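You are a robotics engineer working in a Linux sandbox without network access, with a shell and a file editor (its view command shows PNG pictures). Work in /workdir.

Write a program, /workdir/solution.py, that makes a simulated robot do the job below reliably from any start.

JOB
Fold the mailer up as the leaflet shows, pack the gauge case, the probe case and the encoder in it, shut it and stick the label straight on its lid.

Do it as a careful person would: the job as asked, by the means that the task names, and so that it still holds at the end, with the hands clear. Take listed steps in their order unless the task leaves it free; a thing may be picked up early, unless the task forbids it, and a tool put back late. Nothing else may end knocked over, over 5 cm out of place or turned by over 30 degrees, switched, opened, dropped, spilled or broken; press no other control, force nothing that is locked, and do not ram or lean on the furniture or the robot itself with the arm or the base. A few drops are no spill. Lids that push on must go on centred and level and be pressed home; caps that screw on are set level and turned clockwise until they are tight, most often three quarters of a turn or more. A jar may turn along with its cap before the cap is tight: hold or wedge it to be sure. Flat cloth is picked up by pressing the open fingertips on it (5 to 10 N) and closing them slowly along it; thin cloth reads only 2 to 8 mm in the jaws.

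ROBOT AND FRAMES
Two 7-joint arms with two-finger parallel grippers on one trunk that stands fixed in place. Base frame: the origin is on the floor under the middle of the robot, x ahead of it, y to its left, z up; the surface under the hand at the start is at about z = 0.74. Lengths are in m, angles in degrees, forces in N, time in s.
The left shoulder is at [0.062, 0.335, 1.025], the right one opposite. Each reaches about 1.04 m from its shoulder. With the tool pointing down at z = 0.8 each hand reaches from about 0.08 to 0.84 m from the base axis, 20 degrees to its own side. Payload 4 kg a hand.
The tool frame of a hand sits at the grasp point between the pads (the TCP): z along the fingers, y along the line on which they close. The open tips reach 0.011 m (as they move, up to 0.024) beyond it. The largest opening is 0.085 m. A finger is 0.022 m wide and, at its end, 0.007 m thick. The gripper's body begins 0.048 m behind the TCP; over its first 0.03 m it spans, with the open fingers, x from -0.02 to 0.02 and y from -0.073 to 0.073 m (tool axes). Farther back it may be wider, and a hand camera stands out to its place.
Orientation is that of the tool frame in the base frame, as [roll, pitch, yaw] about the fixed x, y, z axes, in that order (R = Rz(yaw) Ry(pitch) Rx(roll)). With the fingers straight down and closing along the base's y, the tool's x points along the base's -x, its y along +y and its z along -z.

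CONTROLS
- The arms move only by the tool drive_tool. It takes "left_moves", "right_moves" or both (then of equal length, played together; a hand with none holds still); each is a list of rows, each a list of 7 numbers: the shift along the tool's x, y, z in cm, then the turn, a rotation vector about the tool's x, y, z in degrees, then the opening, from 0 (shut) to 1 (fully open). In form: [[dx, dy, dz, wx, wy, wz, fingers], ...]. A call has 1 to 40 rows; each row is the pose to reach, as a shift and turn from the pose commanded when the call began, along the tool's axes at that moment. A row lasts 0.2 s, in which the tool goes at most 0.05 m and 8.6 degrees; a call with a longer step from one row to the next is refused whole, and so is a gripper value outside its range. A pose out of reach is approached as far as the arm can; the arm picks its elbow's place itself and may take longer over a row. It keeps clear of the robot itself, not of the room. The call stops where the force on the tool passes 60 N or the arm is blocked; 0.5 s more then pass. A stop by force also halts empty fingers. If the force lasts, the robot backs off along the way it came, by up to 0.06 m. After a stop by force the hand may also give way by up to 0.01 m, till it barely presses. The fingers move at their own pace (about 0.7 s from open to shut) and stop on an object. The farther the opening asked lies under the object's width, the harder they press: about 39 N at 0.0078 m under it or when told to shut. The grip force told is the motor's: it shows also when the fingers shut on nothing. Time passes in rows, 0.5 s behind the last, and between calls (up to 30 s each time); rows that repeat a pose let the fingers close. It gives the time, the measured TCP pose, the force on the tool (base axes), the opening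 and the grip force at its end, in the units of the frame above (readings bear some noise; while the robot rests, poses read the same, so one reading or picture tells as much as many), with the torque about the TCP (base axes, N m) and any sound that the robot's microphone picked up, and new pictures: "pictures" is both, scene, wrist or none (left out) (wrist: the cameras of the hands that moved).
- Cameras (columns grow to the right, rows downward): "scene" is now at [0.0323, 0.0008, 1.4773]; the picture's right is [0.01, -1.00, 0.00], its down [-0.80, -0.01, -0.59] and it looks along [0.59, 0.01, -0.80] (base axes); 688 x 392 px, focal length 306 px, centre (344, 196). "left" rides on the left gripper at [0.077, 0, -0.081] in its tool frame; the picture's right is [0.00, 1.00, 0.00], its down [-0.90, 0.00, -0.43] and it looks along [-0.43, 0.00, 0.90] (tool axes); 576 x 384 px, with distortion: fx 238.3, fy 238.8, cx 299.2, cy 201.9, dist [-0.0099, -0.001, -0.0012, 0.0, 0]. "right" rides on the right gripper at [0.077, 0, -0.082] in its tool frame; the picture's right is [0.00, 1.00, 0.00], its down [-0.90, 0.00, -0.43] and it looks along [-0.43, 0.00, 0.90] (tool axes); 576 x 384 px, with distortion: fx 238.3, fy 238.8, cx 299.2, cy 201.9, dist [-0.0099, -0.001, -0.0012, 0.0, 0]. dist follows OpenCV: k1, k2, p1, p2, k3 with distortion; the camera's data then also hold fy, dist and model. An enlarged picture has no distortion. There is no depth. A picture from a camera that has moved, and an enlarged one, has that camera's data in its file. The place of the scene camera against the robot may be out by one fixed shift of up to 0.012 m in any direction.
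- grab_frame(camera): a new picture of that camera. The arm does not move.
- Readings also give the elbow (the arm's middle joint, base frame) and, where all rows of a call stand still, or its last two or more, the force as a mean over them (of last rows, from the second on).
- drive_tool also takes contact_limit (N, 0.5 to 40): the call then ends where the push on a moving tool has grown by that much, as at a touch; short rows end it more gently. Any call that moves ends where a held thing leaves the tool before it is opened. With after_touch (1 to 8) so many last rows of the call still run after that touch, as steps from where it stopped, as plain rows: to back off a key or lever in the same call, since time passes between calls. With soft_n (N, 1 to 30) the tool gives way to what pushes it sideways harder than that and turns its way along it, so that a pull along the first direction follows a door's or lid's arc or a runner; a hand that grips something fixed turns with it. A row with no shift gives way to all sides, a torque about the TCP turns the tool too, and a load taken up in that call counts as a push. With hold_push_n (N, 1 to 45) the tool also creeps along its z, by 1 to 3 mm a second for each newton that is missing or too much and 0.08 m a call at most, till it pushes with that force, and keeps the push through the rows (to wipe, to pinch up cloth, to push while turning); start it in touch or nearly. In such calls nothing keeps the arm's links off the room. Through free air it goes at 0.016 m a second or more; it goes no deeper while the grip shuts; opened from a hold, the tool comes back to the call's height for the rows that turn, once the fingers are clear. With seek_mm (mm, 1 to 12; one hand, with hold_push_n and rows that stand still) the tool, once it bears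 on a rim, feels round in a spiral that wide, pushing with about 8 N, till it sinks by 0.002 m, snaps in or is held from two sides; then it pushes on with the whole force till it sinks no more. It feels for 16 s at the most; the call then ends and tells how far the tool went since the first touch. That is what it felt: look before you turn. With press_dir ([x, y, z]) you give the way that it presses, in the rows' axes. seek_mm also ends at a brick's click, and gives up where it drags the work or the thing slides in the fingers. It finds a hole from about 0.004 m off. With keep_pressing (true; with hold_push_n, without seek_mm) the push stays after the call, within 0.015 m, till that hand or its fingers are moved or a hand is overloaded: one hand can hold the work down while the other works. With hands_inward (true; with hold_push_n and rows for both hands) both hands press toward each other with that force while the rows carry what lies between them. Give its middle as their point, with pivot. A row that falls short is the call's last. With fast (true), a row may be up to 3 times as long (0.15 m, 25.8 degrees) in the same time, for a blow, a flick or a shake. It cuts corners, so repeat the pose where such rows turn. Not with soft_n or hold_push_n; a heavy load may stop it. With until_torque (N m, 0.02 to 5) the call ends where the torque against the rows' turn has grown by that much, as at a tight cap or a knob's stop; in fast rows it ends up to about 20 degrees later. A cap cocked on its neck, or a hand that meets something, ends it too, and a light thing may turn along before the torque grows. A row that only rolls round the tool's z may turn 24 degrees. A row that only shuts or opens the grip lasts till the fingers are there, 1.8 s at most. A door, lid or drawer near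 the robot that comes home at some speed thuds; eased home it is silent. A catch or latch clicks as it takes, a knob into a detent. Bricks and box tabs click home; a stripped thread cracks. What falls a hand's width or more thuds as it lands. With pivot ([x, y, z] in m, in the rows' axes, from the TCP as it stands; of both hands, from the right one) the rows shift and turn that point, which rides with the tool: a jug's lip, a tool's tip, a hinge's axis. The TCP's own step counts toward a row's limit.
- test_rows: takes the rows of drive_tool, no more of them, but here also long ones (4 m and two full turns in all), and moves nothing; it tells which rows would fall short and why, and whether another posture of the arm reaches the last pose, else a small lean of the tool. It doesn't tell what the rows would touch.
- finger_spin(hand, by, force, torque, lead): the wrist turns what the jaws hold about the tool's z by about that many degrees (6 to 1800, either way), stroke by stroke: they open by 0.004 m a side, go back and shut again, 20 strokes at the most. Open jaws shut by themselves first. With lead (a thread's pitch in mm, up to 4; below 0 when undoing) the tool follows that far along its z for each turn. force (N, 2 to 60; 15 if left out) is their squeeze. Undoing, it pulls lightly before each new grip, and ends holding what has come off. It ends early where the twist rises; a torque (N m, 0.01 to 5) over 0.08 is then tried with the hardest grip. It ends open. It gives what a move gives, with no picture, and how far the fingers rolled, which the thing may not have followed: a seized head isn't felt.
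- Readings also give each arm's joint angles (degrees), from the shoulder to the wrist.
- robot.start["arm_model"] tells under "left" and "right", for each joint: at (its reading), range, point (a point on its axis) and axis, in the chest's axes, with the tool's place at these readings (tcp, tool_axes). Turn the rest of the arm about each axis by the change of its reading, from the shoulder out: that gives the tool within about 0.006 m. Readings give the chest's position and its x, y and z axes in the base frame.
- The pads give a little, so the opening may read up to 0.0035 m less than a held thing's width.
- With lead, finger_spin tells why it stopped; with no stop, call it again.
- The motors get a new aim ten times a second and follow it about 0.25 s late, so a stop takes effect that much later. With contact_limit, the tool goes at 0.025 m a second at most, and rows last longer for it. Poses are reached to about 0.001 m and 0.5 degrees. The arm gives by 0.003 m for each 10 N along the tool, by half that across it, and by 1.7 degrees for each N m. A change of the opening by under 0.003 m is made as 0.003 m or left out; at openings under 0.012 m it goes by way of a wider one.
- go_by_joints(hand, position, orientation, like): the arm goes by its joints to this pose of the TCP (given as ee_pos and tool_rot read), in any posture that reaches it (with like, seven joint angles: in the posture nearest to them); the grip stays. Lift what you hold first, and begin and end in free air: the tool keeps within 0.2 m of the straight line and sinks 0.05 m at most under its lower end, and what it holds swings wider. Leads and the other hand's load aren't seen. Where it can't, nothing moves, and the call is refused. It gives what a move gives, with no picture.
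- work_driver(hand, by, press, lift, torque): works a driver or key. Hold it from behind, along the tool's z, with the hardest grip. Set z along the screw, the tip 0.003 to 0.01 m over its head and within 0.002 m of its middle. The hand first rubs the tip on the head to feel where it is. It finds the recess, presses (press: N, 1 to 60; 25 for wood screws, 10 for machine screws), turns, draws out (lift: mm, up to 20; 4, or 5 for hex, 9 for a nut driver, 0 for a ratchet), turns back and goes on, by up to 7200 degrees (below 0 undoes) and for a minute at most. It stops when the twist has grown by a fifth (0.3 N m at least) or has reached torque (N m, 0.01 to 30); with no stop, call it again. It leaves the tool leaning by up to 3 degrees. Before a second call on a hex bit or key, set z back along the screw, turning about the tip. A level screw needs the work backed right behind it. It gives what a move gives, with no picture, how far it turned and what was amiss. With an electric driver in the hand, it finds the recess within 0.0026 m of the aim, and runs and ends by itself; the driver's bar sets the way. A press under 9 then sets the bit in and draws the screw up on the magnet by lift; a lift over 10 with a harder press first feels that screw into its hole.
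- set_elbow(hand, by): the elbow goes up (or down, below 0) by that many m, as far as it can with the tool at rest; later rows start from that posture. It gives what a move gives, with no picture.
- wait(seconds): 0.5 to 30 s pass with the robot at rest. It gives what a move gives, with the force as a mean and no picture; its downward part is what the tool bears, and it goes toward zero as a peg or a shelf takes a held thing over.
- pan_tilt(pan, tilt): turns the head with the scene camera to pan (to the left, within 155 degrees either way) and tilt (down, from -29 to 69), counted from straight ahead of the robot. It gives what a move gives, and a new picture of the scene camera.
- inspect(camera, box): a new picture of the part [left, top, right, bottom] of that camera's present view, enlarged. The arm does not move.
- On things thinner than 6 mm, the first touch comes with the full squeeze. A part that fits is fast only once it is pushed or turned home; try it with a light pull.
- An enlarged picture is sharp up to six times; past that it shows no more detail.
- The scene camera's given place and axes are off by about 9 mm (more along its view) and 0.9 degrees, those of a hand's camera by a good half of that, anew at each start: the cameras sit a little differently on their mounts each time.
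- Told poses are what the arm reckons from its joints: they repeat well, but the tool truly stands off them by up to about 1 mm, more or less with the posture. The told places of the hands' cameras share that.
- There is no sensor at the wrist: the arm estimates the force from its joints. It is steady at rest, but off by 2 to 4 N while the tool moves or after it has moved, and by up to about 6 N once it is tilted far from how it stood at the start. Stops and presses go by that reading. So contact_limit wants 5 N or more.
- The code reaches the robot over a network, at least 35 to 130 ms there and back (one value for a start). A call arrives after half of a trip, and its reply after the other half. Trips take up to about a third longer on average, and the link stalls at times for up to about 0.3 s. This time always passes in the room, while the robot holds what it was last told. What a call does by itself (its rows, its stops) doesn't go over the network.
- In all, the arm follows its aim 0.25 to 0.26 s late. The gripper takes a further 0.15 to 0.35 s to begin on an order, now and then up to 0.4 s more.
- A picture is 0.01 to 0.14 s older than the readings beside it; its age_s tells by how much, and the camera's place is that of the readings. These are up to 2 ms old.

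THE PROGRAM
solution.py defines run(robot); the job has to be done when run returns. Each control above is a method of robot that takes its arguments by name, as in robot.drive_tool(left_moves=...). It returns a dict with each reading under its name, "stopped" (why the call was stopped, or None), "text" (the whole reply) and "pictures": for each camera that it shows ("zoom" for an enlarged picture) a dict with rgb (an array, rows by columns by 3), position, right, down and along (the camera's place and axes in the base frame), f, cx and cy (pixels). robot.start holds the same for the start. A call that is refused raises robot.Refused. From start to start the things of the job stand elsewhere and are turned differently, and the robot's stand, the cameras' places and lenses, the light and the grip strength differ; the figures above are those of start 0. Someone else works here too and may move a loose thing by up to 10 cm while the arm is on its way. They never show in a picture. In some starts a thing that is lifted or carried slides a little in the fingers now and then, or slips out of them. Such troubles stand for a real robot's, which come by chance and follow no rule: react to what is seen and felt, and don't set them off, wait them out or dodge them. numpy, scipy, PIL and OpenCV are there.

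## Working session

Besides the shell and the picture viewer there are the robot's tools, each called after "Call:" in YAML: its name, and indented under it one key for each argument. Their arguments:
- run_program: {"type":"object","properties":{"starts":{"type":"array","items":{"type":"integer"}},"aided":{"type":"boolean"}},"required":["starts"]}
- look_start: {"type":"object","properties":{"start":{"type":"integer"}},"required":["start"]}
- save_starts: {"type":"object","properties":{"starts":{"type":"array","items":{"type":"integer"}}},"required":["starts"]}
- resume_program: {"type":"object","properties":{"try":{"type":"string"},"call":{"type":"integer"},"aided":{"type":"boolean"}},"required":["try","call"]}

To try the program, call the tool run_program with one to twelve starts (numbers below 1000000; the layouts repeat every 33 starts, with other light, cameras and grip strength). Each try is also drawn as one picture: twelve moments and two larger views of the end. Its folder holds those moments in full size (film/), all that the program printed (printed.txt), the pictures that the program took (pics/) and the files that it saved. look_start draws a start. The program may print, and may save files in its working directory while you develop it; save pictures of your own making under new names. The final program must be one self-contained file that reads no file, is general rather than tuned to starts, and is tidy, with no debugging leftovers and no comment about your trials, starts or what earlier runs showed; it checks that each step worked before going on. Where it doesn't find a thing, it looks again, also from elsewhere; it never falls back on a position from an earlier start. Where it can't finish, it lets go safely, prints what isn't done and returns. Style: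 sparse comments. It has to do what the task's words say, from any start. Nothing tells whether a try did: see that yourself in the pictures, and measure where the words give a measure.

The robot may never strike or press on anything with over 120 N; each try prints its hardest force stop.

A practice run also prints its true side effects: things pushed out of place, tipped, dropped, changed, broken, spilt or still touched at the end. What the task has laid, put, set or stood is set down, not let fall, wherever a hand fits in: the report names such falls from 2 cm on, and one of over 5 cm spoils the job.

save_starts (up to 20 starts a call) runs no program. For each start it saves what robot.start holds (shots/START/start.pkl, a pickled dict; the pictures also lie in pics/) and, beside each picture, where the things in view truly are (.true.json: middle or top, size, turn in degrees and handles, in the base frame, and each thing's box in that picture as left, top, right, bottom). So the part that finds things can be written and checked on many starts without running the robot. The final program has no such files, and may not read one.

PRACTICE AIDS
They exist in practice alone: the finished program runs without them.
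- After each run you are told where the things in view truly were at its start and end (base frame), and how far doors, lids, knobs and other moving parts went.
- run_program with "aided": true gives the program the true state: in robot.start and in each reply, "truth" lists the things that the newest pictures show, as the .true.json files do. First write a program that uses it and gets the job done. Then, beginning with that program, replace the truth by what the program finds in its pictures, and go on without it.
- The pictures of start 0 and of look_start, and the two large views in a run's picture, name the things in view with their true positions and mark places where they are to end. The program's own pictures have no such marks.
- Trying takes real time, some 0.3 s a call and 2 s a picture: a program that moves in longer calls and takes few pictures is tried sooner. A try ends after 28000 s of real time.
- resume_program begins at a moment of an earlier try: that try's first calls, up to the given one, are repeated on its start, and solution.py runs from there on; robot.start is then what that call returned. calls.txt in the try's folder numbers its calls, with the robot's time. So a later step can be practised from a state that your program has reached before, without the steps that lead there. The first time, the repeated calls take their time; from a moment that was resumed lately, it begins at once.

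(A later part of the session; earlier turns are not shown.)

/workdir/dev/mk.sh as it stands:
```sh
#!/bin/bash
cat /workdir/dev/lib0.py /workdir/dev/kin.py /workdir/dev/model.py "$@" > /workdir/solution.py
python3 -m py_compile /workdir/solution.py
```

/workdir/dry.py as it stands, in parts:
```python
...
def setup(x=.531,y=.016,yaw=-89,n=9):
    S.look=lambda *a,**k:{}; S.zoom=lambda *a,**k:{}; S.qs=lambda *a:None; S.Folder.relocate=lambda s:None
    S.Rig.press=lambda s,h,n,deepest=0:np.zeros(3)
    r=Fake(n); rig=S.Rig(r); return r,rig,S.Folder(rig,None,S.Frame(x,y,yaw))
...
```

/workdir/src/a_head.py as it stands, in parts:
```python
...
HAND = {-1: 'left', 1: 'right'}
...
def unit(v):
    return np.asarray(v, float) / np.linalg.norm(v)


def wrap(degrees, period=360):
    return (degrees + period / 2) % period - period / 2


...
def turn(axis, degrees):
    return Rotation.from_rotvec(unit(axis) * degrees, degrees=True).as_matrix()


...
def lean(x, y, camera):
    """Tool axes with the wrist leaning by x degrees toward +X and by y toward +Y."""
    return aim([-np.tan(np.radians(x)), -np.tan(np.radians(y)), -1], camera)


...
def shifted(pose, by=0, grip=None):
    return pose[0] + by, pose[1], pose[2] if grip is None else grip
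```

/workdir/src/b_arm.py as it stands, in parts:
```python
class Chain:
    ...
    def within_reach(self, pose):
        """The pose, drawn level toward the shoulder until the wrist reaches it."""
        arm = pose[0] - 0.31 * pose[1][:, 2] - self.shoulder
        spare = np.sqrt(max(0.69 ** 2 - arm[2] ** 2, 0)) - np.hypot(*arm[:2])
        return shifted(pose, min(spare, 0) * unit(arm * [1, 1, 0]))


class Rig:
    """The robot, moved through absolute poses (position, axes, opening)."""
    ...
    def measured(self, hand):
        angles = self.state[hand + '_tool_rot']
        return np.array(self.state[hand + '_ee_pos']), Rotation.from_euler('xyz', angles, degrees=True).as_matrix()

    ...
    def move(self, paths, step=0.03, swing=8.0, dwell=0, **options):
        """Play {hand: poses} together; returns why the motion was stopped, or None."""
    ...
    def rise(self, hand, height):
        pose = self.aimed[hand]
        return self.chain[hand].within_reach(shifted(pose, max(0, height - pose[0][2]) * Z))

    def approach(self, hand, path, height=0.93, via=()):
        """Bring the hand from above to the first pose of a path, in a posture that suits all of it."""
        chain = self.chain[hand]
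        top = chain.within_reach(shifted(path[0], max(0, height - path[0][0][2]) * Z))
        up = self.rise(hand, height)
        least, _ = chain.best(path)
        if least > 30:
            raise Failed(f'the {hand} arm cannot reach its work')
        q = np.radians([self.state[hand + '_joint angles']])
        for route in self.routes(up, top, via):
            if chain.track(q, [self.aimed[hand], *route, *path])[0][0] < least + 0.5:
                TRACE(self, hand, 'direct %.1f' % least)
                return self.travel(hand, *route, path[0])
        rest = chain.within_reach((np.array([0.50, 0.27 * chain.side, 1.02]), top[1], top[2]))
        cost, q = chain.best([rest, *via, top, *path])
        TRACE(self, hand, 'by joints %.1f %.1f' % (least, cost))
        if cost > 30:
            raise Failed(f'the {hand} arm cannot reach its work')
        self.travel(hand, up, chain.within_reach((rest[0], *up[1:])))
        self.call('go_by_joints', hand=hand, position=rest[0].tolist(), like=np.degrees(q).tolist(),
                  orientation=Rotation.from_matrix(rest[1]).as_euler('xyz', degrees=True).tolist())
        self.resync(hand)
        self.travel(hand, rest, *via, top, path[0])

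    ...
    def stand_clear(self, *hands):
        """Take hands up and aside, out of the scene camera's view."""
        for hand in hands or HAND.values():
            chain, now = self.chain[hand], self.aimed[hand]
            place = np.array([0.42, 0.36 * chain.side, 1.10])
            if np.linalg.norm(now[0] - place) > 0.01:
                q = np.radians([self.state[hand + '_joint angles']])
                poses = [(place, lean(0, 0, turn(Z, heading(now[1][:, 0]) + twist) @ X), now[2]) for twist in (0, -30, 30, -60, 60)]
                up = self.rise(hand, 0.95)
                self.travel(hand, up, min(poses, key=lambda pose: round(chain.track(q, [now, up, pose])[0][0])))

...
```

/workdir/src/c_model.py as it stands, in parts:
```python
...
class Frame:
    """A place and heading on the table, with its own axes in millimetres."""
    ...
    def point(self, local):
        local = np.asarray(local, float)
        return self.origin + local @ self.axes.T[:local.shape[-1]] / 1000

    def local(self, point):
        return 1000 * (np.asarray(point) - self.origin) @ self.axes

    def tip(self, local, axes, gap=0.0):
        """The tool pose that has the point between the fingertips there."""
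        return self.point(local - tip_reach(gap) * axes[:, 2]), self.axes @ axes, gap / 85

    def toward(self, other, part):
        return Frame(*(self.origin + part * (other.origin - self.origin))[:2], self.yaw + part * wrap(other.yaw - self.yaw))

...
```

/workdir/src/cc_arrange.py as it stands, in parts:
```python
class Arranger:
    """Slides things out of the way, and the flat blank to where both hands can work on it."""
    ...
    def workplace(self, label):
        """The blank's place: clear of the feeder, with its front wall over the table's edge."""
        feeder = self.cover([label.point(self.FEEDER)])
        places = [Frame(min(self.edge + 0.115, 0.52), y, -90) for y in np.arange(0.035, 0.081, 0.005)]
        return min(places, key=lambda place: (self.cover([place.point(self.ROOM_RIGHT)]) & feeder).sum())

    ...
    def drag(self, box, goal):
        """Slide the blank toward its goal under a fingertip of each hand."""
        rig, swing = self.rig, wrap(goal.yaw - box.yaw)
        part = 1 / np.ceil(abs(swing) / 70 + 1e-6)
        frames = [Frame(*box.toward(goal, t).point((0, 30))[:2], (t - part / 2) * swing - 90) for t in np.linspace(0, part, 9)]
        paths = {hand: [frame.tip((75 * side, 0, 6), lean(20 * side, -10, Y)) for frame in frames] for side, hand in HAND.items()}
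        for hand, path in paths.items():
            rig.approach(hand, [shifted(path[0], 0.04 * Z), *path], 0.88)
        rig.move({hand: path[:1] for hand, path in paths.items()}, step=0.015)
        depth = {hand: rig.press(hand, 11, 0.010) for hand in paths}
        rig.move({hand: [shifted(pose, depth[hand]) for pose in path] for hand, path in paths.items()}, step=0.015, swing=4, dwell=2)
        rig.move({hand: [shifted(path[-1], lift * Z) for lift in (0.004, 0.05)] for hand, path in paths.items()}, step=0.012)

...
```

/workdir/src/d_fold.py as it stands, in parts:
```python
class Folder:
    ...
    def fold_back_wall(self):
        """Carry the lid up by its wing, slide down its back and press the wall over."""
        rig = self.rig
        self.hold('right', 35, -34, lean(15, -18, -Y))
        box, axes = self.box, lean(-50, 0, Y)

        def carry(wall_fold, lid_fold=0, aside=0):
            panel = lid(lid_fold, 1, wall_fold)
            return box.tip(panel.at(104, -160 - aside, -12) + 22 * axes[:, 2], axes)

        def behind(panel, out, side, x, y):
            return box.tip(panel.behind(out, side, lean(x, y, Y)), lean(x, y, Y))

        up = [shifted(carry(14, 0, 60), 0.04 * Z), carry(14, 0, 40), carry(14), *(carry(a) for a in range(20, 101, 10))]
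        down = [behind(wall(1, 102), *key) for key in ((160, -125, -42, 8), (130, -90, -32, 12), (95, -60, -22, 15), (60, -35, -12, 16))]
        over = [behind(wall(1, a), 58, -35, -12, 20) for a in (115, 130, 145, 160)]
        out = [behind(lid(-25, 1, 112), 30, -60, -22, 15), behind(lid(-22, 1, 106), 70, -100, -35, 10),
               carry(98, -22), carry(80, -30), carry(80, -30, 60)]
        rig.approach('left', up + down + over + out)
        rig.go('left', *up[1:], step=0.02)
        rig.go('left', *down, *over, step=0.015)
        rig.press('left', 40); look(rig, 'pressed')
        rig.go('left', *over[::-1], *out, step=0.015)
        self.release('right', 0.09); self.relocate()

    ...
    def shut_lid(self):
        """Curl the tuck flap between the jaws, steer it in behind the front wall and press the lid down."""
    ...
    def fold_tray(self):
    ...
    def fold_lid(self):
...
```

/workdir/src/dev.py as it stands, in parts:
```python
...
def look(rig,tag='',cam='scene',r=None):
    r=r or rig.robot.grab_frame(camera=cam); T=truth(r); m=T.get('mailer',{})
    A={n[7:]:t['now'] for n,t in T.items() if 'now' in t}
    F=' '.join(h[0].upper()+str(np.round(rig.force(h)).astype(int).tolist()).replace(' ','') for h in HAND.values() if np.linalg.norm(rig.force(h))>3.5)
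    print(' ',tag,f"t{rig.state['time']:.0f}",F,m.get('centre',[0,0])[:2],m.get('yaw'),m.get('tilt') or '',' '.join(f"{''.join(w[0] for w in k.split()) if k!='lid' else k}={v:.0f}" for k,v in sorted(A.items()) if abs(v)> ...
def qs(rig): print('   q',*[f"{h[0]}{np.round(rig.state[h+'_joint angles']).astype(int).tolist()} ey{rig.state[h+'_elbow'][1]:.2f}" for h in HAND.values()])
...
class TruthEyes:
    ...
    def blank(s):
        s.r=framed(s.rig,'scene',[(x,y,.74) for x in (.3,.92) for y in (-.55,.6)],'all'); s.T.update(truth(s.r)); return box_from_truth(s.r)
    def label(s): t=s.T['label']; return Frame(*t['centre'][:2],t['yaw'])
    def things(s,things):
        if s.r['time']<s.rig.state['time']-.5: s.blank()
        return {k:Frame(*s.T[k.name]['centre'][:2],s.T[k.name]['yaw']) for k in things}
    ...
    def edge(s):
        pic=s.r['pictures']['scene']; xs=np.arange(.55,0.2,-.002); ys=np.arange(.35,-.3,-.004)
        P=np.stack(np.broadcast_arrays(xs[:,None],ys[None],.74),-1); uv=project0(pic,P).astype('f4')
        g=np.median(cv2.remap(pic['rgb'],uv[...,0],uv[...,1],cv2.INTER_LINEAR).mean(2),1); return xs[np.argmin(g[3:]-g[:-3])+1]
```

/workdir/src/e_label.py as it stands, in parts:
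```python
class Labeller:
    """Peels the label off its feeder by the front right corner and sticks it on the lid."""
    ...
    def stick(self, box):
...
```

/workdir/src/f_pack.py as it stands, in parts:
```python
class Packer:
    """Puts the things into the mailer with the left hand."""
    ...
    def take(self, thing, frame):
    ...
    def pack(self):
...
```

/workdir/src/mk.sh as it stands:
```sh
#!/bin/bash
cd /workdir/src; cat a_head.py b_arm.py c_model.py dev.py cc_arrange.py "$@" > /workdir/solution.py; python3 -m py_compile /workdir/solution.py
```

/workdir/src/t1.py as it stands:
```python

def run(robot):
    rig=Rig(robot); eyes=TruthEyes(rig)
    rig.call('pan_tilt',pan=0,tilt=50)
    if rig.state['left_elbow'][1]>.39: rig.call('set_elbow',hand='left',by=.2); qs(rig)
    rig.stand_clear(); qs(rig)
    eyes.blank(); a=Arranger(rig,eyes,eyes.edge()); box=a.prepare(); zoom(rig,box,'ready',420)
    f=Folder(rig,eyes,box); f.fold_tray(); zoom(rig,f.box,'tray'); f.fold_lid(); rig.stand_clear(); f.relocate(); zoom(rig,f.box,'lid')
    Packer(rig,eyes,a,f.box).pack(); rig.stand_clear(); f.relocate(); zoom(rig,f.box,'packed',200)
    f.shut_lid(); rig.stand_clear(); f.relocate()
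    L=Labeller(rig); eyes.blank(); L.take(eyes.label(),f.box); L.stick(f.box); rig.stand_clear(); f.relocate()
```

```bash
cd /workdir; python3 - <<'E'
s=open('/workdir/src/dev.py').read()
s=s.replace("if s.r['time']<s.rig.state['time']-.5: s.blank()","if s.t<s.rig.state['time']: s.blank()").replace("'all'); s.T.update","'all'); s.t=s.rig.state['time']; s.T.update")
s+='''
import builtins,os
def print(*a):
    if os.path.exists('/workdir/dry.py') and 'dry' in sys.modules: return builtins.print(*a)
    with open('log.txt','a') as f: builtins.print(*a,file=f)
'''
open('/workdir/src/dev.py','w').write(s)
E
src/mk.sh d_fold.py e_label.py f_pack.py t1.py; cat > /tmp/dr2.py <<'E'
import sys,io,contextlib,json; sys.path.insert(0,'/workdir')
from dry import *
for n,xc in ((13,.42),(6,.52)):
    r,rig,f=setup(xc,.04,-90,n); T={t['name']:t for t in json.load(open(f'/workdir/shots/{n}/pics/000_scene.true.json'))['things']}
    S.lab=lambda *a:None; S.Packer.held=lambda s,t:True
    class E:
        def things(s,th): return {k:S.Frame(*T[k.name]['centre'][:2],T[k.name]['yaw']) for k in th}
    b=io.StringIO()
    with contextlib.redirect_stdout(b):
        try:
            rig.stand_clear(); f.fold_tray(); f.fold_lid(); rig.stand_clear(); print('> PACK'); S.Packer(rig,E(),S.Arranger(rig,E(),xc-.115),f.box).pack(); rig.stand_clear(); f.shut_lid(); rig.stand_clear()
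            L=S.Labeller(rig); L.take(S.Frame(*T['label']['centre'][:2],T['label']['yaw']),f.box); L.stick(f.box); rig.stand_clear()
        except S.Failed as e: print('> FAILED',e)
    print(n,r.t,' '.join(l.strip()[2:] for l in b.getvalue().splitlines() if '>' in l or '!' in l).replace('direct ','').replace('by joints ','J')[-900:])
E
python3 /tmp/dr2.py
```

```text
13 737.1999999999999 left strain 5.2 miss 0.000 [0.448 0.309 1.044] [-47.  30. -79.  92.  30.  83. 146.] left strain 4.6 miss 0.000 [0.441 0.322 1.058] [-51.  28. -79.  91.  28.  84. 142.] r 0.0 l J0.0 0.0 r J0.6 0.6 r J0.1 0.2 l J0.3 0.3 r 0.1 l J0.8 1.0 l J1.4 1.4 l 0.2 l 0.1 r 0.4 r 1.1 r 0.1 r 0.0 r J0.0 0.0 r J1.1 1.1 r J0.2 0.2 l 0.0 l J1.8 1.7 l J1.3 1.3 l J0.0 0.0 l 0.1 r J0.2 0.2 r J0.0 0.0 r J2.7 2.7 r J0.0 0.0 PACK l [2.1] l J2.1 2.3 l gap 42.0 l [3.1] l J3.1 4.0 l gap 28.0 l [2.1 2.1] l J2.1 2.1 l gap 32.0 r J0.4 0.4 r J0.1 0.1 r J1.1 0.9 l 0.0 right strain 4.5 miss 0.000 [ 0.42 -0.36  1.1 ] [ -46.   60. -126.   88. -125. -121.  -33.]
6 722.8 r 0.0 l J0.0 0.0 r J1.1 1.1 r J0.1 0.2 l J0.5 0.5 r 0.0 l J0.1 0.1 l J0.1 0.2 l 0.3 l 0.0 r 0.0 r J0.2 0.2 r 0.0 r 0.1 r J0.0 0.0 r J0.4 0.6 r 0.0 l J0.0 0.0 l J1.3 1.4 l J0.6 1.4 l J0.0 0.0 l J0.0 0.1 r 0.2 r J0.0 0.0 r J0.4 0.4 r J0.3 0.3 PACK l [0.9 0.1] l 0.1 l gap 42.0 l [0.2] l J0.2 0.3 l gap 28.0 l [0.4 3.2] l 0.4 l gap 32.0 r J0.2 0.2 r J0.5 2.1 r J0.1 0.4 l 0.0
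```

```bash
cd /workdir; python3 - <<'E'
s=open('/workdir/src/b_arm.py').read()
s=s.replace("""                up = self.rise(hand, 0.95)
""","""                poses.append(chain.within_reach((place, *now[1:])))
                up = self.rise(hand, 0.95)
""")
open('/workdir/src/b_arm.py','w').write(s)
E
src/mk.sh d_fold.py e_label.py f_pack.py t1.py
```

```text
(no output)
```

Call:
run_program:
  starts: [17,6]
  aided: true

```text
start 17: the program crashed; ended at 405 s after 204 calls; force stops 0; side effects: none; picture: runs/056_start17/film.png
truly, at the start (base frame, m): mailer middle [0.566, -0.121, 0.741], turned 30.0 degrees; gauge case middle [0.706, 0.352, 0.748], turned -38.0 degrees; mailer inside top [0.564, -0.118, 0.743], turned 30.0 degrees; probe case middle [0.532, 0.289, 0.748], turned -167.0 degrees; encoder middle [0.753, 0.114, 0.748], turned -154.0 degrees; label middle [0.511, -0.48, 0.815], turned -125.0 degrees; mailer left outer wall middle [0.439, -0.195, 0.741], turned to 0.0 degrees (shut 90.0, open 0.0); mailer left front ear middle [0.501, -0.278, 0.741], turned to -0.0 degrees (shut 90.0, open 0.0); mailer tuck flap middle [0.412, 0.143, 0.741], turned to -0.0 degrees (shut 90.0, open 0.0); mailer left wall top middle [0.404, -0.215, 0.741], turned to 0.0 degrees (shut 90.0, open 0.0); mailer front wall middle [0.618, -0.211, 0.741], turned to 0.0 degrees (shut 90.0, open 0.0); mailer right lid wing middle [0.57, 0.121, 0.741], turned to 0.0 degrees (shut 90.0, open 0.0); mailer left inner wall middle [0.369, -0.235, 0.741], turned to 0.0 degrees (shut 90.0, open 0.0); mailer left back ear middle [0.397, -0.1, 0.741], turned to 0.0 degrees (shut 90.0, open 0.0); mailer lid middle [0.462, 0.057, 0.741], turned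 to 0.0 degrees (shut 90.0, open 0.0); mailer back wall middle [0.513, -0.031, 0.741], turned to -0.0 degrees (shut 90.0, open 0.0)
truly, at the end (base frame, m): mailer middle [0.477, 0.015, 0.742], turned -48.0 degrees; gauge case middle [0.719, 0.37, 0.748], turned -38.0 degrees; mailer inside top [0.48, 0.017, 0.743], turned -48.0 degrees; probe case middle [0.445, 0.401, 0.748], turned -160.0 degrees; encoder middle [0.586, 0.38, 0.748], turned -157.0 degrees; label middle [0.511, -0.48, 0.815], turned -125.0 degrees; mailer front wall middle [0.4, -0.055, 0.742], turned to 0.1 degrees (shut 90.0, open 0.0); mailer back wall middle [0.555, 0.084, 0.742], turned to -0.0 degrees (shut 90.0, open 0.0); mailer left back ear middle [0.464, 0.184, 0.742], turned to 1.2 degrees (shut 90.0, open 0.0); mailer left outer wall middle [0.38, 0.124, 0.742], turned to 0.2 degrees (shut 90.0, open 0.0); mailer right front ear middle [0.49, -0.155, 0.742], turned to 0.0 degrees (shut 90.0, open 0.0); mailer lid middle [0.631, 0.152, 0.742], turned to -0.0 degrees (shut 90.0, open 0.0); mailer left lid wing middle [0.548, 0.246, 0.742], turned to 0.4 degrees (shut 90.0, open 0.0); mailer left wall top middle [0.353, 0.154, 0.742], turned to -0.2 degrees (shut 90.0, open 0.0); mailer left front ear middle [0.311, 0.047, 0.742], turned to 0.3 degrees (shut 90.0, open 0.0); mailer right outer wall middle [0.574, -0.094, 0.742], turned to 0.1 degrees (shut 90.0, open 0.0)
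truly, parts that move: mailer left outer wall turns from 90 (shut) to 0 (open) degrees: 0 at the start, 0 to 0.2 on the way, 0.2 at the end; mailer left front ear turns from 90 (shut) to 0 (open) degrees: -0 at the start, -0 to 0.3 on the way, 0.3 at the end; mailer tuck flap turns from 90 (shut) to 0 (open) degrees: -0 at the start, -0 to -0 on the way, 0 at the end; mailer left wall top turns from 90 (shut) to 0 (open) degrees: 0 at the start, -0.2 to 0 on the way, -0.2 at the end; mailer front wall turns from 90 (shut) to 0 (open) degrees: 0 at the start, 0 to 0.2 on the way, 0.1 at the end; mailer right lid wing turns from 90 (shut) to 0 (open) degrees: 0 at the start, 0 to 1.1 on the way, 0.9 at the end; mailer left inner wall turns from 90 (shut) to 0 (open) degrees: 0 at the start, -0.1 to 0 on the way, -0.1 at the end; mailer left back ear turns from 90 (shut) to 0 (open) degrees: 0 at the start, 0 to 1.2 on the way, 1.2 at the end
Traceback (most recent call last):
  File "solution.py", line 1112, in run
    eyes.blank(); a=Arranger(rig,eyes,eyes.edge()); box=a.prepare(); zoom(rig,box,'ready',420)
                                                        ~~~~~~~~~^^
  File "solution.py", line 616, in prepare
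    raise Failed('the blank could not be brought into place')
<run_path>.Failed: the blank could not be brought into place

start 6: the program crashed; ended at 242 s after 140 calls; force stops 1, the hardest at 60 N; side effects: pk mailer is still touched; picture: runs/056_start6/film.png
truly, at the start (base frame, m): mailer middle [0.596, -0.049, 0.741], turned -107.0 degrees; gauge case middle [0.506, 0.299, 0.748], turned -20.0 degrees; mailer inside top [0.6, -0.05, 0.743], turned -107.0 degrees; probe case middle [0.723, 0.468, 0.748], turned -101.0 degrees; encoder middle [0.712, 0.332, 0.748], turned 137.0 degrees; label middle [0.63, -0.369, 0.815], turned -81.0 degrees; mailer right outer wall middle [0.553, -0.189, 0.741], turned to -0.0 degrees (shut 90.0, open 0.0); mailer right front ear middle [0.458, -0.148, 0.741], turned to -0.0 degrees (shut 90.0, open 0.0); mailer right wall top middle [0.541, -0.228, 0.741], turned to 0.0 degrees (shut 90.0, open 0.0); mailer front wall middle [0.497, -0.018, 0.741], turned to 0.0 degrees (shut 90.0, open 0.0); mailer right inner wall middle [0.529, -0.266, 0.741], turned to 0.0 degrees (shut 90.0, open 0.0); mailer right back ear middle [0.654, -0.209, 0.741], turned to 0.0 degrees (shut 90.0, open 0.0); mailer back wall middle [0.696, -0.08, 0.741], turned to -0.0 degrees (shut 90.0, open 0.0); mailer left front ear middle [0.538, 0.11, 0.741], turned to -0.0 degrees (shut 90.0, open 0.0); mailer left inner wall middle [0.664, 0.168, 0.741], turned to 0.0 degrees (shut 90.0, open 0.0); mailer left outer wall middle [0.64, 0.09, 0.741], turned to -0.0 degrees (shut 90.0, open 0.0)
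truly, at the end (base frame, m): mailer middle [0.525, 0.05, 0.741], turned -93.0 degrees; gauge case middle [0.505, 0.419, 0.748], turned -20.0 degrees; mailer inside top [0.529, 0.05, 0.743], turned -93.0 degrees; probe case middle [0.723, 0.468, 0.748], turned -101.0 degrees; encoder middle [0.662, 0.374, 0.748], turned 137.0 degrees; label middle [0.63, -0.369, 0.815], turned -81.0 degrees; mailer front wall middle [0.429, 0.055, 0.764], turned to 37.1 degrees (shut 90.0, open 0.0); mailer right outer wall middle [0.518, -0.095, 0.742], turned to 0.1 degrees (shut 90.0, open 0.0); mailer right front ear middle [0.423, -0.08, 0.763], turned to 0.3 degrees (shut 90.0, open 0.0); mailer back wall middle [0.624, 0.045, 0.759], turned to 28.4 degrees (shut 90.0, open 0.0); mailer right wall top middle [0.516, -0.136, 0.742], turned to -0.1 degrees (shut 90.0, open 0.0); mailer right back ear middle [0.616, -0.089, 0.759], turned to 0.4 degrees (shut 90.0, open 0.0); mailer left lid wing middle [0.721, 0.166, 0.808], turned to 0.3 degrees (shut 90.0, open 0.0); mailer left back ear middle [0.63, 0.18, 0.759], turned to 0.4 degrees (shut 90.0, open 0.0); mailer left front ear middle [0.436, 0.19, 0.764], turned to 0.4 degrees (shut 90.0, open 0.0); mailer right inner wall middle [0.514, -0.176, 0.742], turned to -0.1 degrees (shut 90.0, open 0.0)
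truly, parts that move: mailer right outer wall turns from 90 (shut) to 0 (open) degrees: -0 at the start, -0 to 1 on the way, 0.1 at the end; mailer right front ear turns from 90 (shut) to 0 (open) degrees: -0 at the start, -0 to 0.3 on the way, 0.3 at the end; mailer right wall top turns from 90 (shut) to 0 (open) degrees: 0 at the start, -0.1 to 0 on the way, -0.1 at the end; mailer front wall turns from 90 (shut) to 0 (open) degrees: 0 at the start, -0.9 to 82.4 on the way, 37.1 at the end; mailer right inner wall turns from 90 (shut) to 0 (open) degrees: 0 at the start, -0.1 to 0 on the way, -0.1 at the end; mailer right back ear turns from 90 (shut) to 0 (open) degrees: 0 at the start, 0 to 0.4 on the way, 0.4 at the end; mailer back wall turns from 90 (shut) to 0 (open) degrees: -0 at the start, -0 to 82.3 on the way, 28.4 at the end; mailer left front ear turns from 90 (shut) to 0 (open) degrees: -0 at the start, -0 to 0.5 on the way, 0.4 at the end
Traceback (most recent call last):
  File "solution.py", line 1113, in run
    f=Folder(rig,eyes,box); f.fold_tray(); zoom(rig,f.box,'tray'); f.fold_lid(); rig.stand_clear(); f.relocate(); zoom(rig,f.box,'lid')
                            ~~~~~~~~~~~^^
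  File "solution.py", line 916, in fold_tray
    self.fold_back_wall()
    ~~~~~~~~~~~~~~~~~~~^^
  File "solution.py", line 697, in fold_back_wall
    rig.approach('left', up + down + over + out)
    ~~~~~~~~~~~~^^^^^^^^^^^^^^^^^^^^^^^^^^^^^^^^
  File "solution.py", line 243, in approach
    raise Failed(f'the {hand} arm cannot reach its work')
<run_path>.Failed: the left arm cannot reach its work
```

```bash
cd /workdir; cat > lg.sh <<'E'
#!/bin/bash
# lg.sh run start [from] : compact log
grep -v "> . direct\|> . by joints\|> . None" runs/$1_start$2/log.txt | sed 's/np.float64//g; s/array//g; s/  */ /g; s/, /,/g; s/\.0\b//g' | cut -c1-${4:-170} | tail -n +${3:-1}
E
chmod +x lg.sh; ./lg.sh 056 17; ./lg.sh 056 6
```

```text
 q l[-8,24,-31,89,13,71,155] ey0.36 r[-16,32,-53,84,26,77,142] ey-0.40
 q l[-25,8,-24,89,3,84,152] ey0.36 r[-46,11,-50,88,8,84,146] ey-0.39
 > b (([ 0.566,-0.121]),(30.1),([0.437,0.035])) 
 > l [(11,[0.706,0.352],[0.66,0.37]),(15,[0.532,0.289],[0.565,0.35]),(236,[0.753,0.114],[0.575,0.395])] 
 > b (([ 0.566,-0.121]),(30.1),([0.437,0.035])) 
 > l [(23,[0.706,0.352],[0.72,0.37]),(28,[0.532,0.289],[0.455,0.395])] 
 > b (([ 0.566,-0.121]),(30.1),([0.437,0.035])) 
 > l [(23,[0.706,0.352],[0.72,0.37]),(44,[0.561,0.224],[0.445,0.4])] 
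 > b (([ 0.566,-0.121]),(30.1),([0.437,0.035])) 
 > l [(23,[0.706,0.352],[0.72,0.37])] 
 > b (([ 0.566,-0.121]),(30.1),([0.437,0.035])) 
 > l [] 
 > b (([ 0.537,-0.07 ]),(7.8),([0.437,0.035])) 
 > l [] 
 > b (([ 0.522,-0.041]),(-5.4),([0.437,0.035])) 
 > l [] 
 > b (([ 0.514,-0.025]),(-13.1),([0.437,0.035])) 
 > l [] 
 > b (([ 0.51 ,-0.015]),(-18.2),([0.437,0.035])) 
 > l [] 
 > b (([ 0.506,-0.009]),(-21.1),([0.437,0.035])) 
 > l [] 
 > b (([0.499,0.001]),(-27.9),([0.437,0.035])) 
 > l [] 
 > b (([0.487,0.004]),(-37),([0.437,0.035])) 
 > l [] 
 > b (([0.483,0.01 ]),(-41.3),([0.437,0.035])) 
 > l [] 
 > b (([0.479,0.012]),(-45.2),([0.437,0.035])) 
 > l [] 
 q l[56,13,77,91,-13,86,-158] ey0.25 r[-28,8,-27,89,3,84,151] ey-0.36
 > b (([ 0.596,-0.049]),(-107.1),([0.52,0.05])) 
 > l [(24,[0.506,0.299],[0.505,0.42]),(14,[0.712,0.332],[0.66,0.375])] 
 > b (([ 0.596,-0.049]),(-107.1),([0.52,0.05])) 
 > l [(14,[0.712,0.332],[0.66,0.375])] 
 > b (([ 0.596,-0.049]),(-107.1),([0.52,0.05])) 
 > l [] 
 > l stopped in row 7 (right hand): the force on the tool passed its limit at 60 N (the readings are from after the stop); the commanded pose is now the measured one [77,
 > r stopped in row 7 (right hand): the force on the tool passed its limit at 60 N (the readings are from after the stop); the commanded pose is now the measured one [43,
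 > b (([ 0.579,-0.023]),(-104.9),([0.52,0.05])) 
 > l [] 
 > b (([0.535,0.04 ]),(-97.2),([0.52,0.05])) 
 > l [] 
 > b (([0.525,0.048]),(-93.3),([0.52,0.05])) 
 > l [] 
 > b (([0.524,0.049]),(-92.8),([0.52,0.05])) 
 > l [] 
 > b (([0.523,0.049]),(-92.5),([0.52,0.05])) 
 > l [] 
 > b (([0.523,0.05 ]),(-92.3),([0.52,0.05])) 
 > l [] 
 ready t178 [0.523,0.05] -92 
 hold t194 L[-2,2,27] [0.523,0.049] -92 
 pried t200 L[6,0,24] R[-6,1,2] [0.529,0.05] -92 1 fw=82
 pry_front_wall t202 L[6,0,24] [0.529,0.05] -92 fw=39
 pinched 2.7 t208 L[4,0,25] [0.529,0.05] -92 2 bw=2 fw=62
 q l[21,68,14,49,-39,76,-91] ey0.19 r[67,39,15,109,32,22,3] ey-0.09
 swung t214 L[1,2,26] R[-3,-3,-11] [0.583,0.048] -92 82 bw=82 fw=22
 crack_back_crease t226 [0.534,0.05] -93 29 fw=37
 hold t242 R[-2,-2,27] [0.525,0.05] -93 bw=28 fw=37
```

```bash
cd /workdir; grep -n "stopped" runs/056_start6/log.txt | cut -c150-; sed -n 28,52p runs/056_start6/calls.txt | cut -c1-150; ls runs/056_start6 runs/056_start6/film | tr '\n' ' '
```

```text
 now the measured one [77.0, -80.0, 7.0]
 now the measured one [43.0, -82.0, 9.0]
28 47.8 s drive_tool
29 48.8 s drive_tool
30 49.6 s drive_tool
31 50.7 s drive_tool
32 51.5 s drive_tool
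33 52.3 s drive_tool
34 54.2 s drive_tool
35 57.7 s drive_tool
36 60.7 s drive_tool
37 64.6 s drive_tool
38 64.7 s grab_frame
39 64.8 s inspect
40 68.4 s drive_tool
41 72.3 s drive_tool
42 73.5 s drive_tool
43 74.6 s drive_tool
44 75.4 s drive_tool
45 76.4 s drive_tool
46 79.4 s drive_tool
47 81.0 s drive_tool
48 83.8 s drive_tool
49 87.0 s drive_tool
50 87.1 s grab_frame
51 87.2 s inspect
52 90.2 s drive_tool
runs/056_start6: calls.txt d000.pkl d001.pkl d002.pkl d003.pkl d004.pkl d005.pkl d006.pkl d007.pkl d008.pkl d009.pkl d010.pkl d011.pkl d012.pkl d013.pkl film film.png log.txt pics printed.txt shots.png solution.py  runs/056_start6/film: 00_0s.png 01_15s.png 02_34s.png 03_58s.png 04_79s.png 05_101s.png 06_124s.png 07_149s.png 08_179s.png 09_201s.png 10_226s.png 11_242s.png 
```

View /workdir/runs/056_start6/film.png

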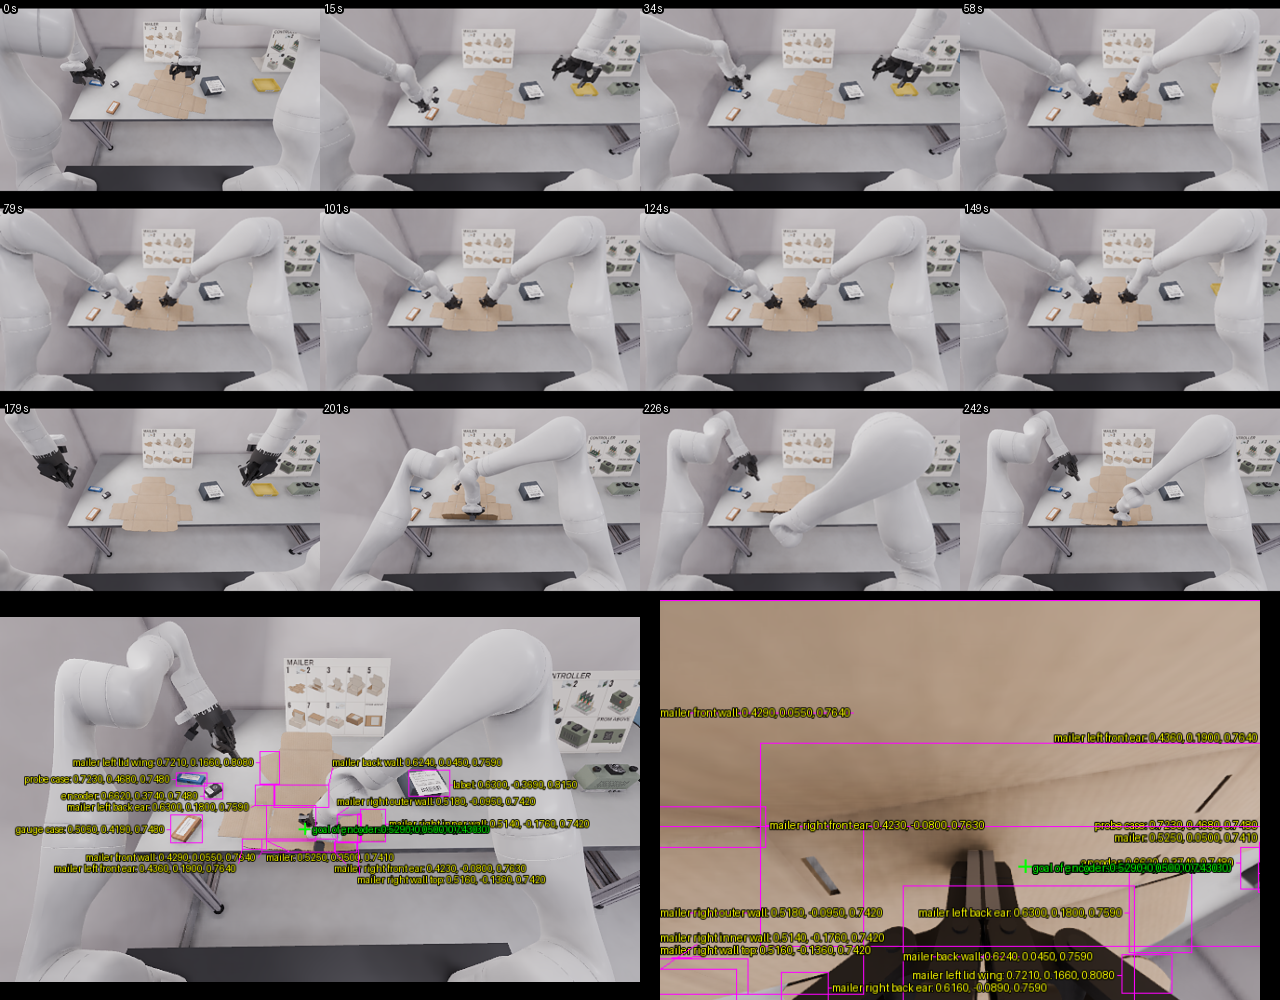

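```bash
cd /workdir; python3 - <<'E'
s=open('/workdir/src/cc_arrange.py').read()
a=s.index("        rig, swing = self.rig"); b=s.index("        for hand, path in paths.items():")
s=s[:a]+'''        rig, swing = self.rig, wrap(goal.yaw - box.yaw)
        part = 1 / np.ceil(abs(swing) / 62 + 1e-6)
        way = [box.toward(goal, t) for t in np.linspace(0, part, 9)]
        pairs = [((-140, 0), (140, 0)), ((0, 200), (0, -30))]
        spots = max(pairs + [pair[::-1] for pair in pairs], key=lambda pair: unit(np.subtract(*way[4].point(pair)))[1])
        paths = {hand: [Frame(*step.point(spot)[:2], wrap(step.yaw - way[4].yaw) - 90).tip((0, 0, 4), lean(10 * side, 0, Y))
                        for step in way] for (side, hand), spot in zip(HAND.items(), spots)}
'''+s[b:]
s=s.replace("""        rig.move({hand: [shifted(pose, depth[hand]) for pose in path] for hand, path in paths.items()}, step=0.015, swing=4, dwell=2)
""","""        for k in range(0, 9, 2):
            rig.move({hand: [shifted(pose, depth[hand]) for pose in path[max(k-1,0):k+1]] for hand, path in paths.items()}, step=0.015, swing=4)
            look(rig, str([np.round(1000*(rig.measured(h)[0]-paths[h][k][0])).tolist() for h in paths]))
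""")
open('/workdir/src/cc_arrange.py','w').write(s)
E
cat > src/t2.py <<'E'

def run(robot):
    rig=Rig(robot); eyes=TruthEyes(rig)
    box=eyes.blank(); a=Arranger(rig,eyes,eyes.edge()); a.drag(box,a.workplace(eyes.label())); qs(rig); look(rig)
E
src/mk.sh d_fold.py e_label.py f_pack.py t2.py; grep -n grab runs/056_start6/calls.txt | head -5;  grep -n grab runs/056_start17/calls.txt | head -7
```

```text
4:4 5.5 s grab_frame
6:6 5.8 s grab_frame
14:14 23.7 s grab_frame
24:24 37.1 s grab_frame
38:38 64.7 s grab_frame
5:5 7.3 s grab_frame
7:7 7.4 s grab_frame
18:18 26.5 s grab_frame
27:27 38.3 s grab_frame
38:38 57.7 s grab_frame
47:47 69.4 s grab_frame
64:64 111.4 s grab_frame
```

Call:
resume_program:
  try: "056_start6"
  call: 25
  aided: true

```text
start 6: the program ran to its end; ended at 61 s after 21 calls; force stops 0; side effects: none; picture: runs/057_start6/film.png
truly, at the start (base frame, m): mailer middle [0.596, -0.049, 0.741], turned -107.0 degrees; gauge case middle [0.506, 0.299, 0.748], turned -20.0 degrees; mailer inside top [0.6, -0.05, 0.743], turned -107.0 degrees; probe case middle [0.723, 0.468, 0.748], turned -101.0 degrees; encoder middle [0.712, 0.332, 0.748], turned 137.0 degrees; label middle [0.63, -0.369, 0.815], turned -81.0 degrees; mailer right outer wall middle [0.553, -0.189, 0.741], turned to -0.0 degrees (shut 90.0, open 0.0); mailer right front ear middle [0.458, -0.148, 0.741], turned to -0.0 degrees (shut 90.0, open 0.0); mailer right wall top middle [0.541, -0.228, 0.741], turned to 0.0 degrees (shut 90.0, open 0.0); mailer front wall middle [0.497, -0.018, 0.741], turned to 0.0 degrees (shut 90.0, open 0.0); mailer right inner wall middle [0.529, -0.266, 0.741], turned to 0.0 degrees (shut 90.0, open 0.0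); mailer right back ear middle [0.654, -0.209, 0.741], turned to 0.0 degrees (shut 90.0, open 0.0); mailer back wall middle [0.696, -0.08, 0.741], turned to -0.0 degrees (shut 90.0, open 0.0); mailer left front ear middle [0.538, 0.11, 0.741], turned to -0.0 degrees (shut 90.0, open 0.0); mailer left inner wall middle [0.664, 0.168, 0.741], turned to 0.0 degrees (shut 90.0, open 0.0); mailer left outer wall middle [0.64, 0.09, 0.741], turned to -0.0 degrees (shut 90.0, open 0.0)
truly, at the end (base frame, m): mailer middle [0.54, 0.032, 0.742], turned -95.0 degrees; gauge case middle [0.505, 0.419, 0.748], turned -20.0 degrees; mailer inside top [0.544, 0.032, 0.743], turned -95.0 degrees; probe case middle [0.723, 0.468, 0.748], turned -101.0 degrees; encoder middle [0.662, 0.374, 0.748], turned 137.0 degrees; label middle [0.63, -0.369, 0.815], turned -81.0 degrees; mailer right outer wall middle [0.527, -0.113, 0.741], turned to -0.0 degrees (shut 90.0, open 0.0); mailer left outer wall middle [0.552, 0.178, 0.741], turned to -0.0 degrees (shut 90.0, open 0.0); mailer left wall top middle [0.556, 0.218, 0.742], turned to 0.4 degrees (shut 90.0, open 0.0); mailer right wall top middle [0.523, -0.154, 0.742], turned to 0.4 degrees (shut 90.0, open 0.0); mailer left front ear middle [0.449, 0.176, 0.742], turned to 0.0 degrees (shut 90.0, open 0.0); mailer left inner wall middle [0.56, 0.258, 0.742], turned to -0.0 degrees (shut 90.0, open 0.0); mailer right front ear middle [0.425, -0.093, 0.742], turned to 0.1 degrees (shut 90.0, open 0.0); mailer right inner wall middle [0.519, -0.194, 0.742], turned to -0.0 degrees (shut 90.0, open 0.0); mailer right back ear middle [0.63, -0.111, 0.742], turned to 0.0 degrees (shut 90.0, open 0.0); mailer left back ear middle [0.654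, 0.158, 0.742], turned to 0.0 degrees (shut 90.0, open 0.0)
truly, parts that move: mailer right outer wall turns from 90 (shut) to 0 (open) degrees: -0 at the start, -0 to -0 on the way, -0 at the end; mailer right front ear turns from 90 (shut) to 0 (open) degrees: -0 at the start, -0 to 0.1 on the way, 0.1 at the end; mailer right wall top turns from 90 (shut) to 0 (open) degrees: 0 at the start, 0 to 0.4 on the way, 0.4 at the end; mailer front wall turns from 90 (shut) to 0 (open) degrees: 0 at the start, 0 to 0 on the way, 0 at the end; mailer right inner wall turns from 90 (shut) to 0 (open) degrees: 0 at the start, 0 to 0 on the way, -0 at the end; mailer right back ear turns from 90 (shut) to 0 (open) degrees: 0 at the start, 0 to 0 on the way, 0 at the end; mailer back wall turns from 90 (shut) to 0 (open) degrees: -0 at the start, -0 to -0 on the way, -0 at the end; mailer left front ear turns from 90 (shut) to 0 (open) degrees: -0 at the start, -0 to -0 on the way, 0 at the end
```

```bash
cd /workdir; ./lg.sh 057 6
```

```text
 [[-0,-0,-1],[1,-1,-1]] t52 L[0,0,10] R[-2,1,11] [0.596,-0.049] -107 
 [[1,-1,-1],[2,-4,-1]] t54 L[2,-2,8] R[-1,-4,12] [0.583,-0.032] -104 
 [[1,-2,-1],[2,-4,-1]] t56 L[3,-3,9] R[0,-5,11] [0.57,-0.012] -101 
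 [[1,-1,-1],[2,-4,-1]] t57 L[1,-1,8] R[-1,-4,10] [0.555,0.01] -98 
 [[1,-1,-1],[2,-4,-1]] t59 L[3,-2,11] R[-1,-4,10] [0.541,0.031] -95 
 q l[11,37,1,102,-16,39,-6] ey0.29 r[19,41,-4,93,-10,44,-6] ey-0.25
 t61 [0.54,0.032] -95 
```

```bash
cd /workdir; python3 - <<'E'
s=open('/workdir/src/cc_arrange.py').read()
a=s.index("        for k in range(0, 9, 2):"); b=s.index("        rig.move({hand: [shifted(path[-1], lift")
s=s[:a]+"        rig.move({hand: [shifted(pose, depth[hand]) for pose in path] for hand, path in paths.items()}, step=0.015, swing=4, dwell=1)\n"+s[b:]
s=s.replace("        way = [box.toward(goal, t) for t in np.linspace(0, part, 9)]\n","""        far = max(np.linalg.norm(box.local(goal.origin)), 2.5 * abs(swing))
        way = [box.toward(goal, t) for t in np.linspace(0, part * (1.1 + 3 / far), 9)]
""").replace("(t - part / 2) * swing","XX").replace("min(self.edge + 0.115, 0.52)","np.clip(0.51, self.edge + 0.055, self.edge + 0.115)")
open('/workdir/src/cc_arrange.py','w').write(s)
s=open('/workdir/src/d_fold.py').read()
s=s.replace("box, axes = self.box, lean(-50, 0, Y)","box, axes = self.box, turn(Z, 20) @ lean(-50, 0, Y)")
open('/workdir/src/d_fold.py','w').write(s)
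s=open('/tmp/dr.py').read().replace("(.41,.45,.49,.53,.57,.61)","(.41,.51,.53,.545)").replace("-90)","float(sys.argv[2]))").replace("e=str(ex)","import traceback; e=str([f.name for f in traceback.extract_tb(ex.__traceback__)][2:])"); open('/tmp/dr.py','w').write(s)
E
src/mk.sh d_fold.py e_label.py f_pack.py t1.py; python3 /tmp/dr.py 0.03 -94 & python3 /tmp/dr.py 0.08 -86; wait
```

```text
0.41 0.08  0 8 r0.1 l0.0 rJ1.2 rJ0.2 lJ0.2 r0.1 lJ1.5 lJ2.5 l0.5 l0.1 r0.2 r0.9 r0.0 r0.0 rJ0.0 rJ0.4 rJ0.1 l0.2 lJ1.6 lJ1.1 lJ0.1 l0.3 rJ0.2 rJ0.0 r1.8 rJ0.1 rJ1.1
0.51 0.08 ['crease_tuck', 'approach'] 13 7 r0.0 l0.0 r15.8 rJ0.2 lJ0.2 r0.0 lJ0.6 lJ0.2 lJ0.2 l0.0 r0.0 rJ0.5 rJ0.1 rJ0.1 rJ0.0 rJ0.2 rJ0.0 l0.0 lJ1.6 lJ1.0 lJ0.1 lJ0.1 rJ0.2 r0.0 rJ0.6
0.53 0.08 ['crack_back_crease', 'approach'] 0 0 r0.0 l0.0
0.545 0.08 ['crack_back_crease', 'approach'] 0 0 r0.0 l0.0
0.41 0.03  1 7 r0.0 l0.0 rJ0.9 rJ0.2 lJ0.3 r0.1 lJ1.2 lJ1.3 l0.2 l0.1 rJ0.9 rJ1.4 r0.1 r0.0 rJ0.0 rJ1.8 rJ0.3 l0.0 lJ1.7 l1.2 lJ0.0 l0.1 r0.2 rJ0.0 rJ5.2 rJ0.0 rJ0.7
0.51 0.03  0 6 r0.0 l0.0 rJ0.2 rJ0.2 lJ0.1 r0.0 lJ0.1 lJ0.2 l0.2 l0.0 r0.1 r0.4 r0.0 r0.1 rJ0.0 rJ1.2 r0.0 lJ0.0 lJ1.3 lJ1.5 lJ0.0 lJ0.4 r0.2 rJ0.0 rJ1.1 rJ0.0 rJ0.2
0.53 0.03  0 5 r0.0 l0.0 rJ0.4 rJ0.2 lJ0.1 r0.0 lJ0.1 lJ0.2 l0.2 l0.0 r0.0 rJ0.3 r0.0 r0.1 rJ0.0 rJ1.0 r0.0 lJ0.0 lJ1.2 lJ1.5 lJ0.0 lJ0.4 r0.2 rJ0.0 rJ0.7 rJ0.1 rJ0.2
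0.545 0.03  33 5 r0.0 l0.4 r7.4 rJ0.2 lJ0.1 r0.0 lJ0.1 lJ0.2 l0.2 l0.0 r0.0 rJ0.2 r0.0 r0.1 rJ0.0 rJ0.8 r0.0 lJ0.0 lJ1.2 lJ1.6 lJ0.0 lJ0.4 r0.2 rJ0.0 rJ0.5 rJ1.5 rJ0.2
```

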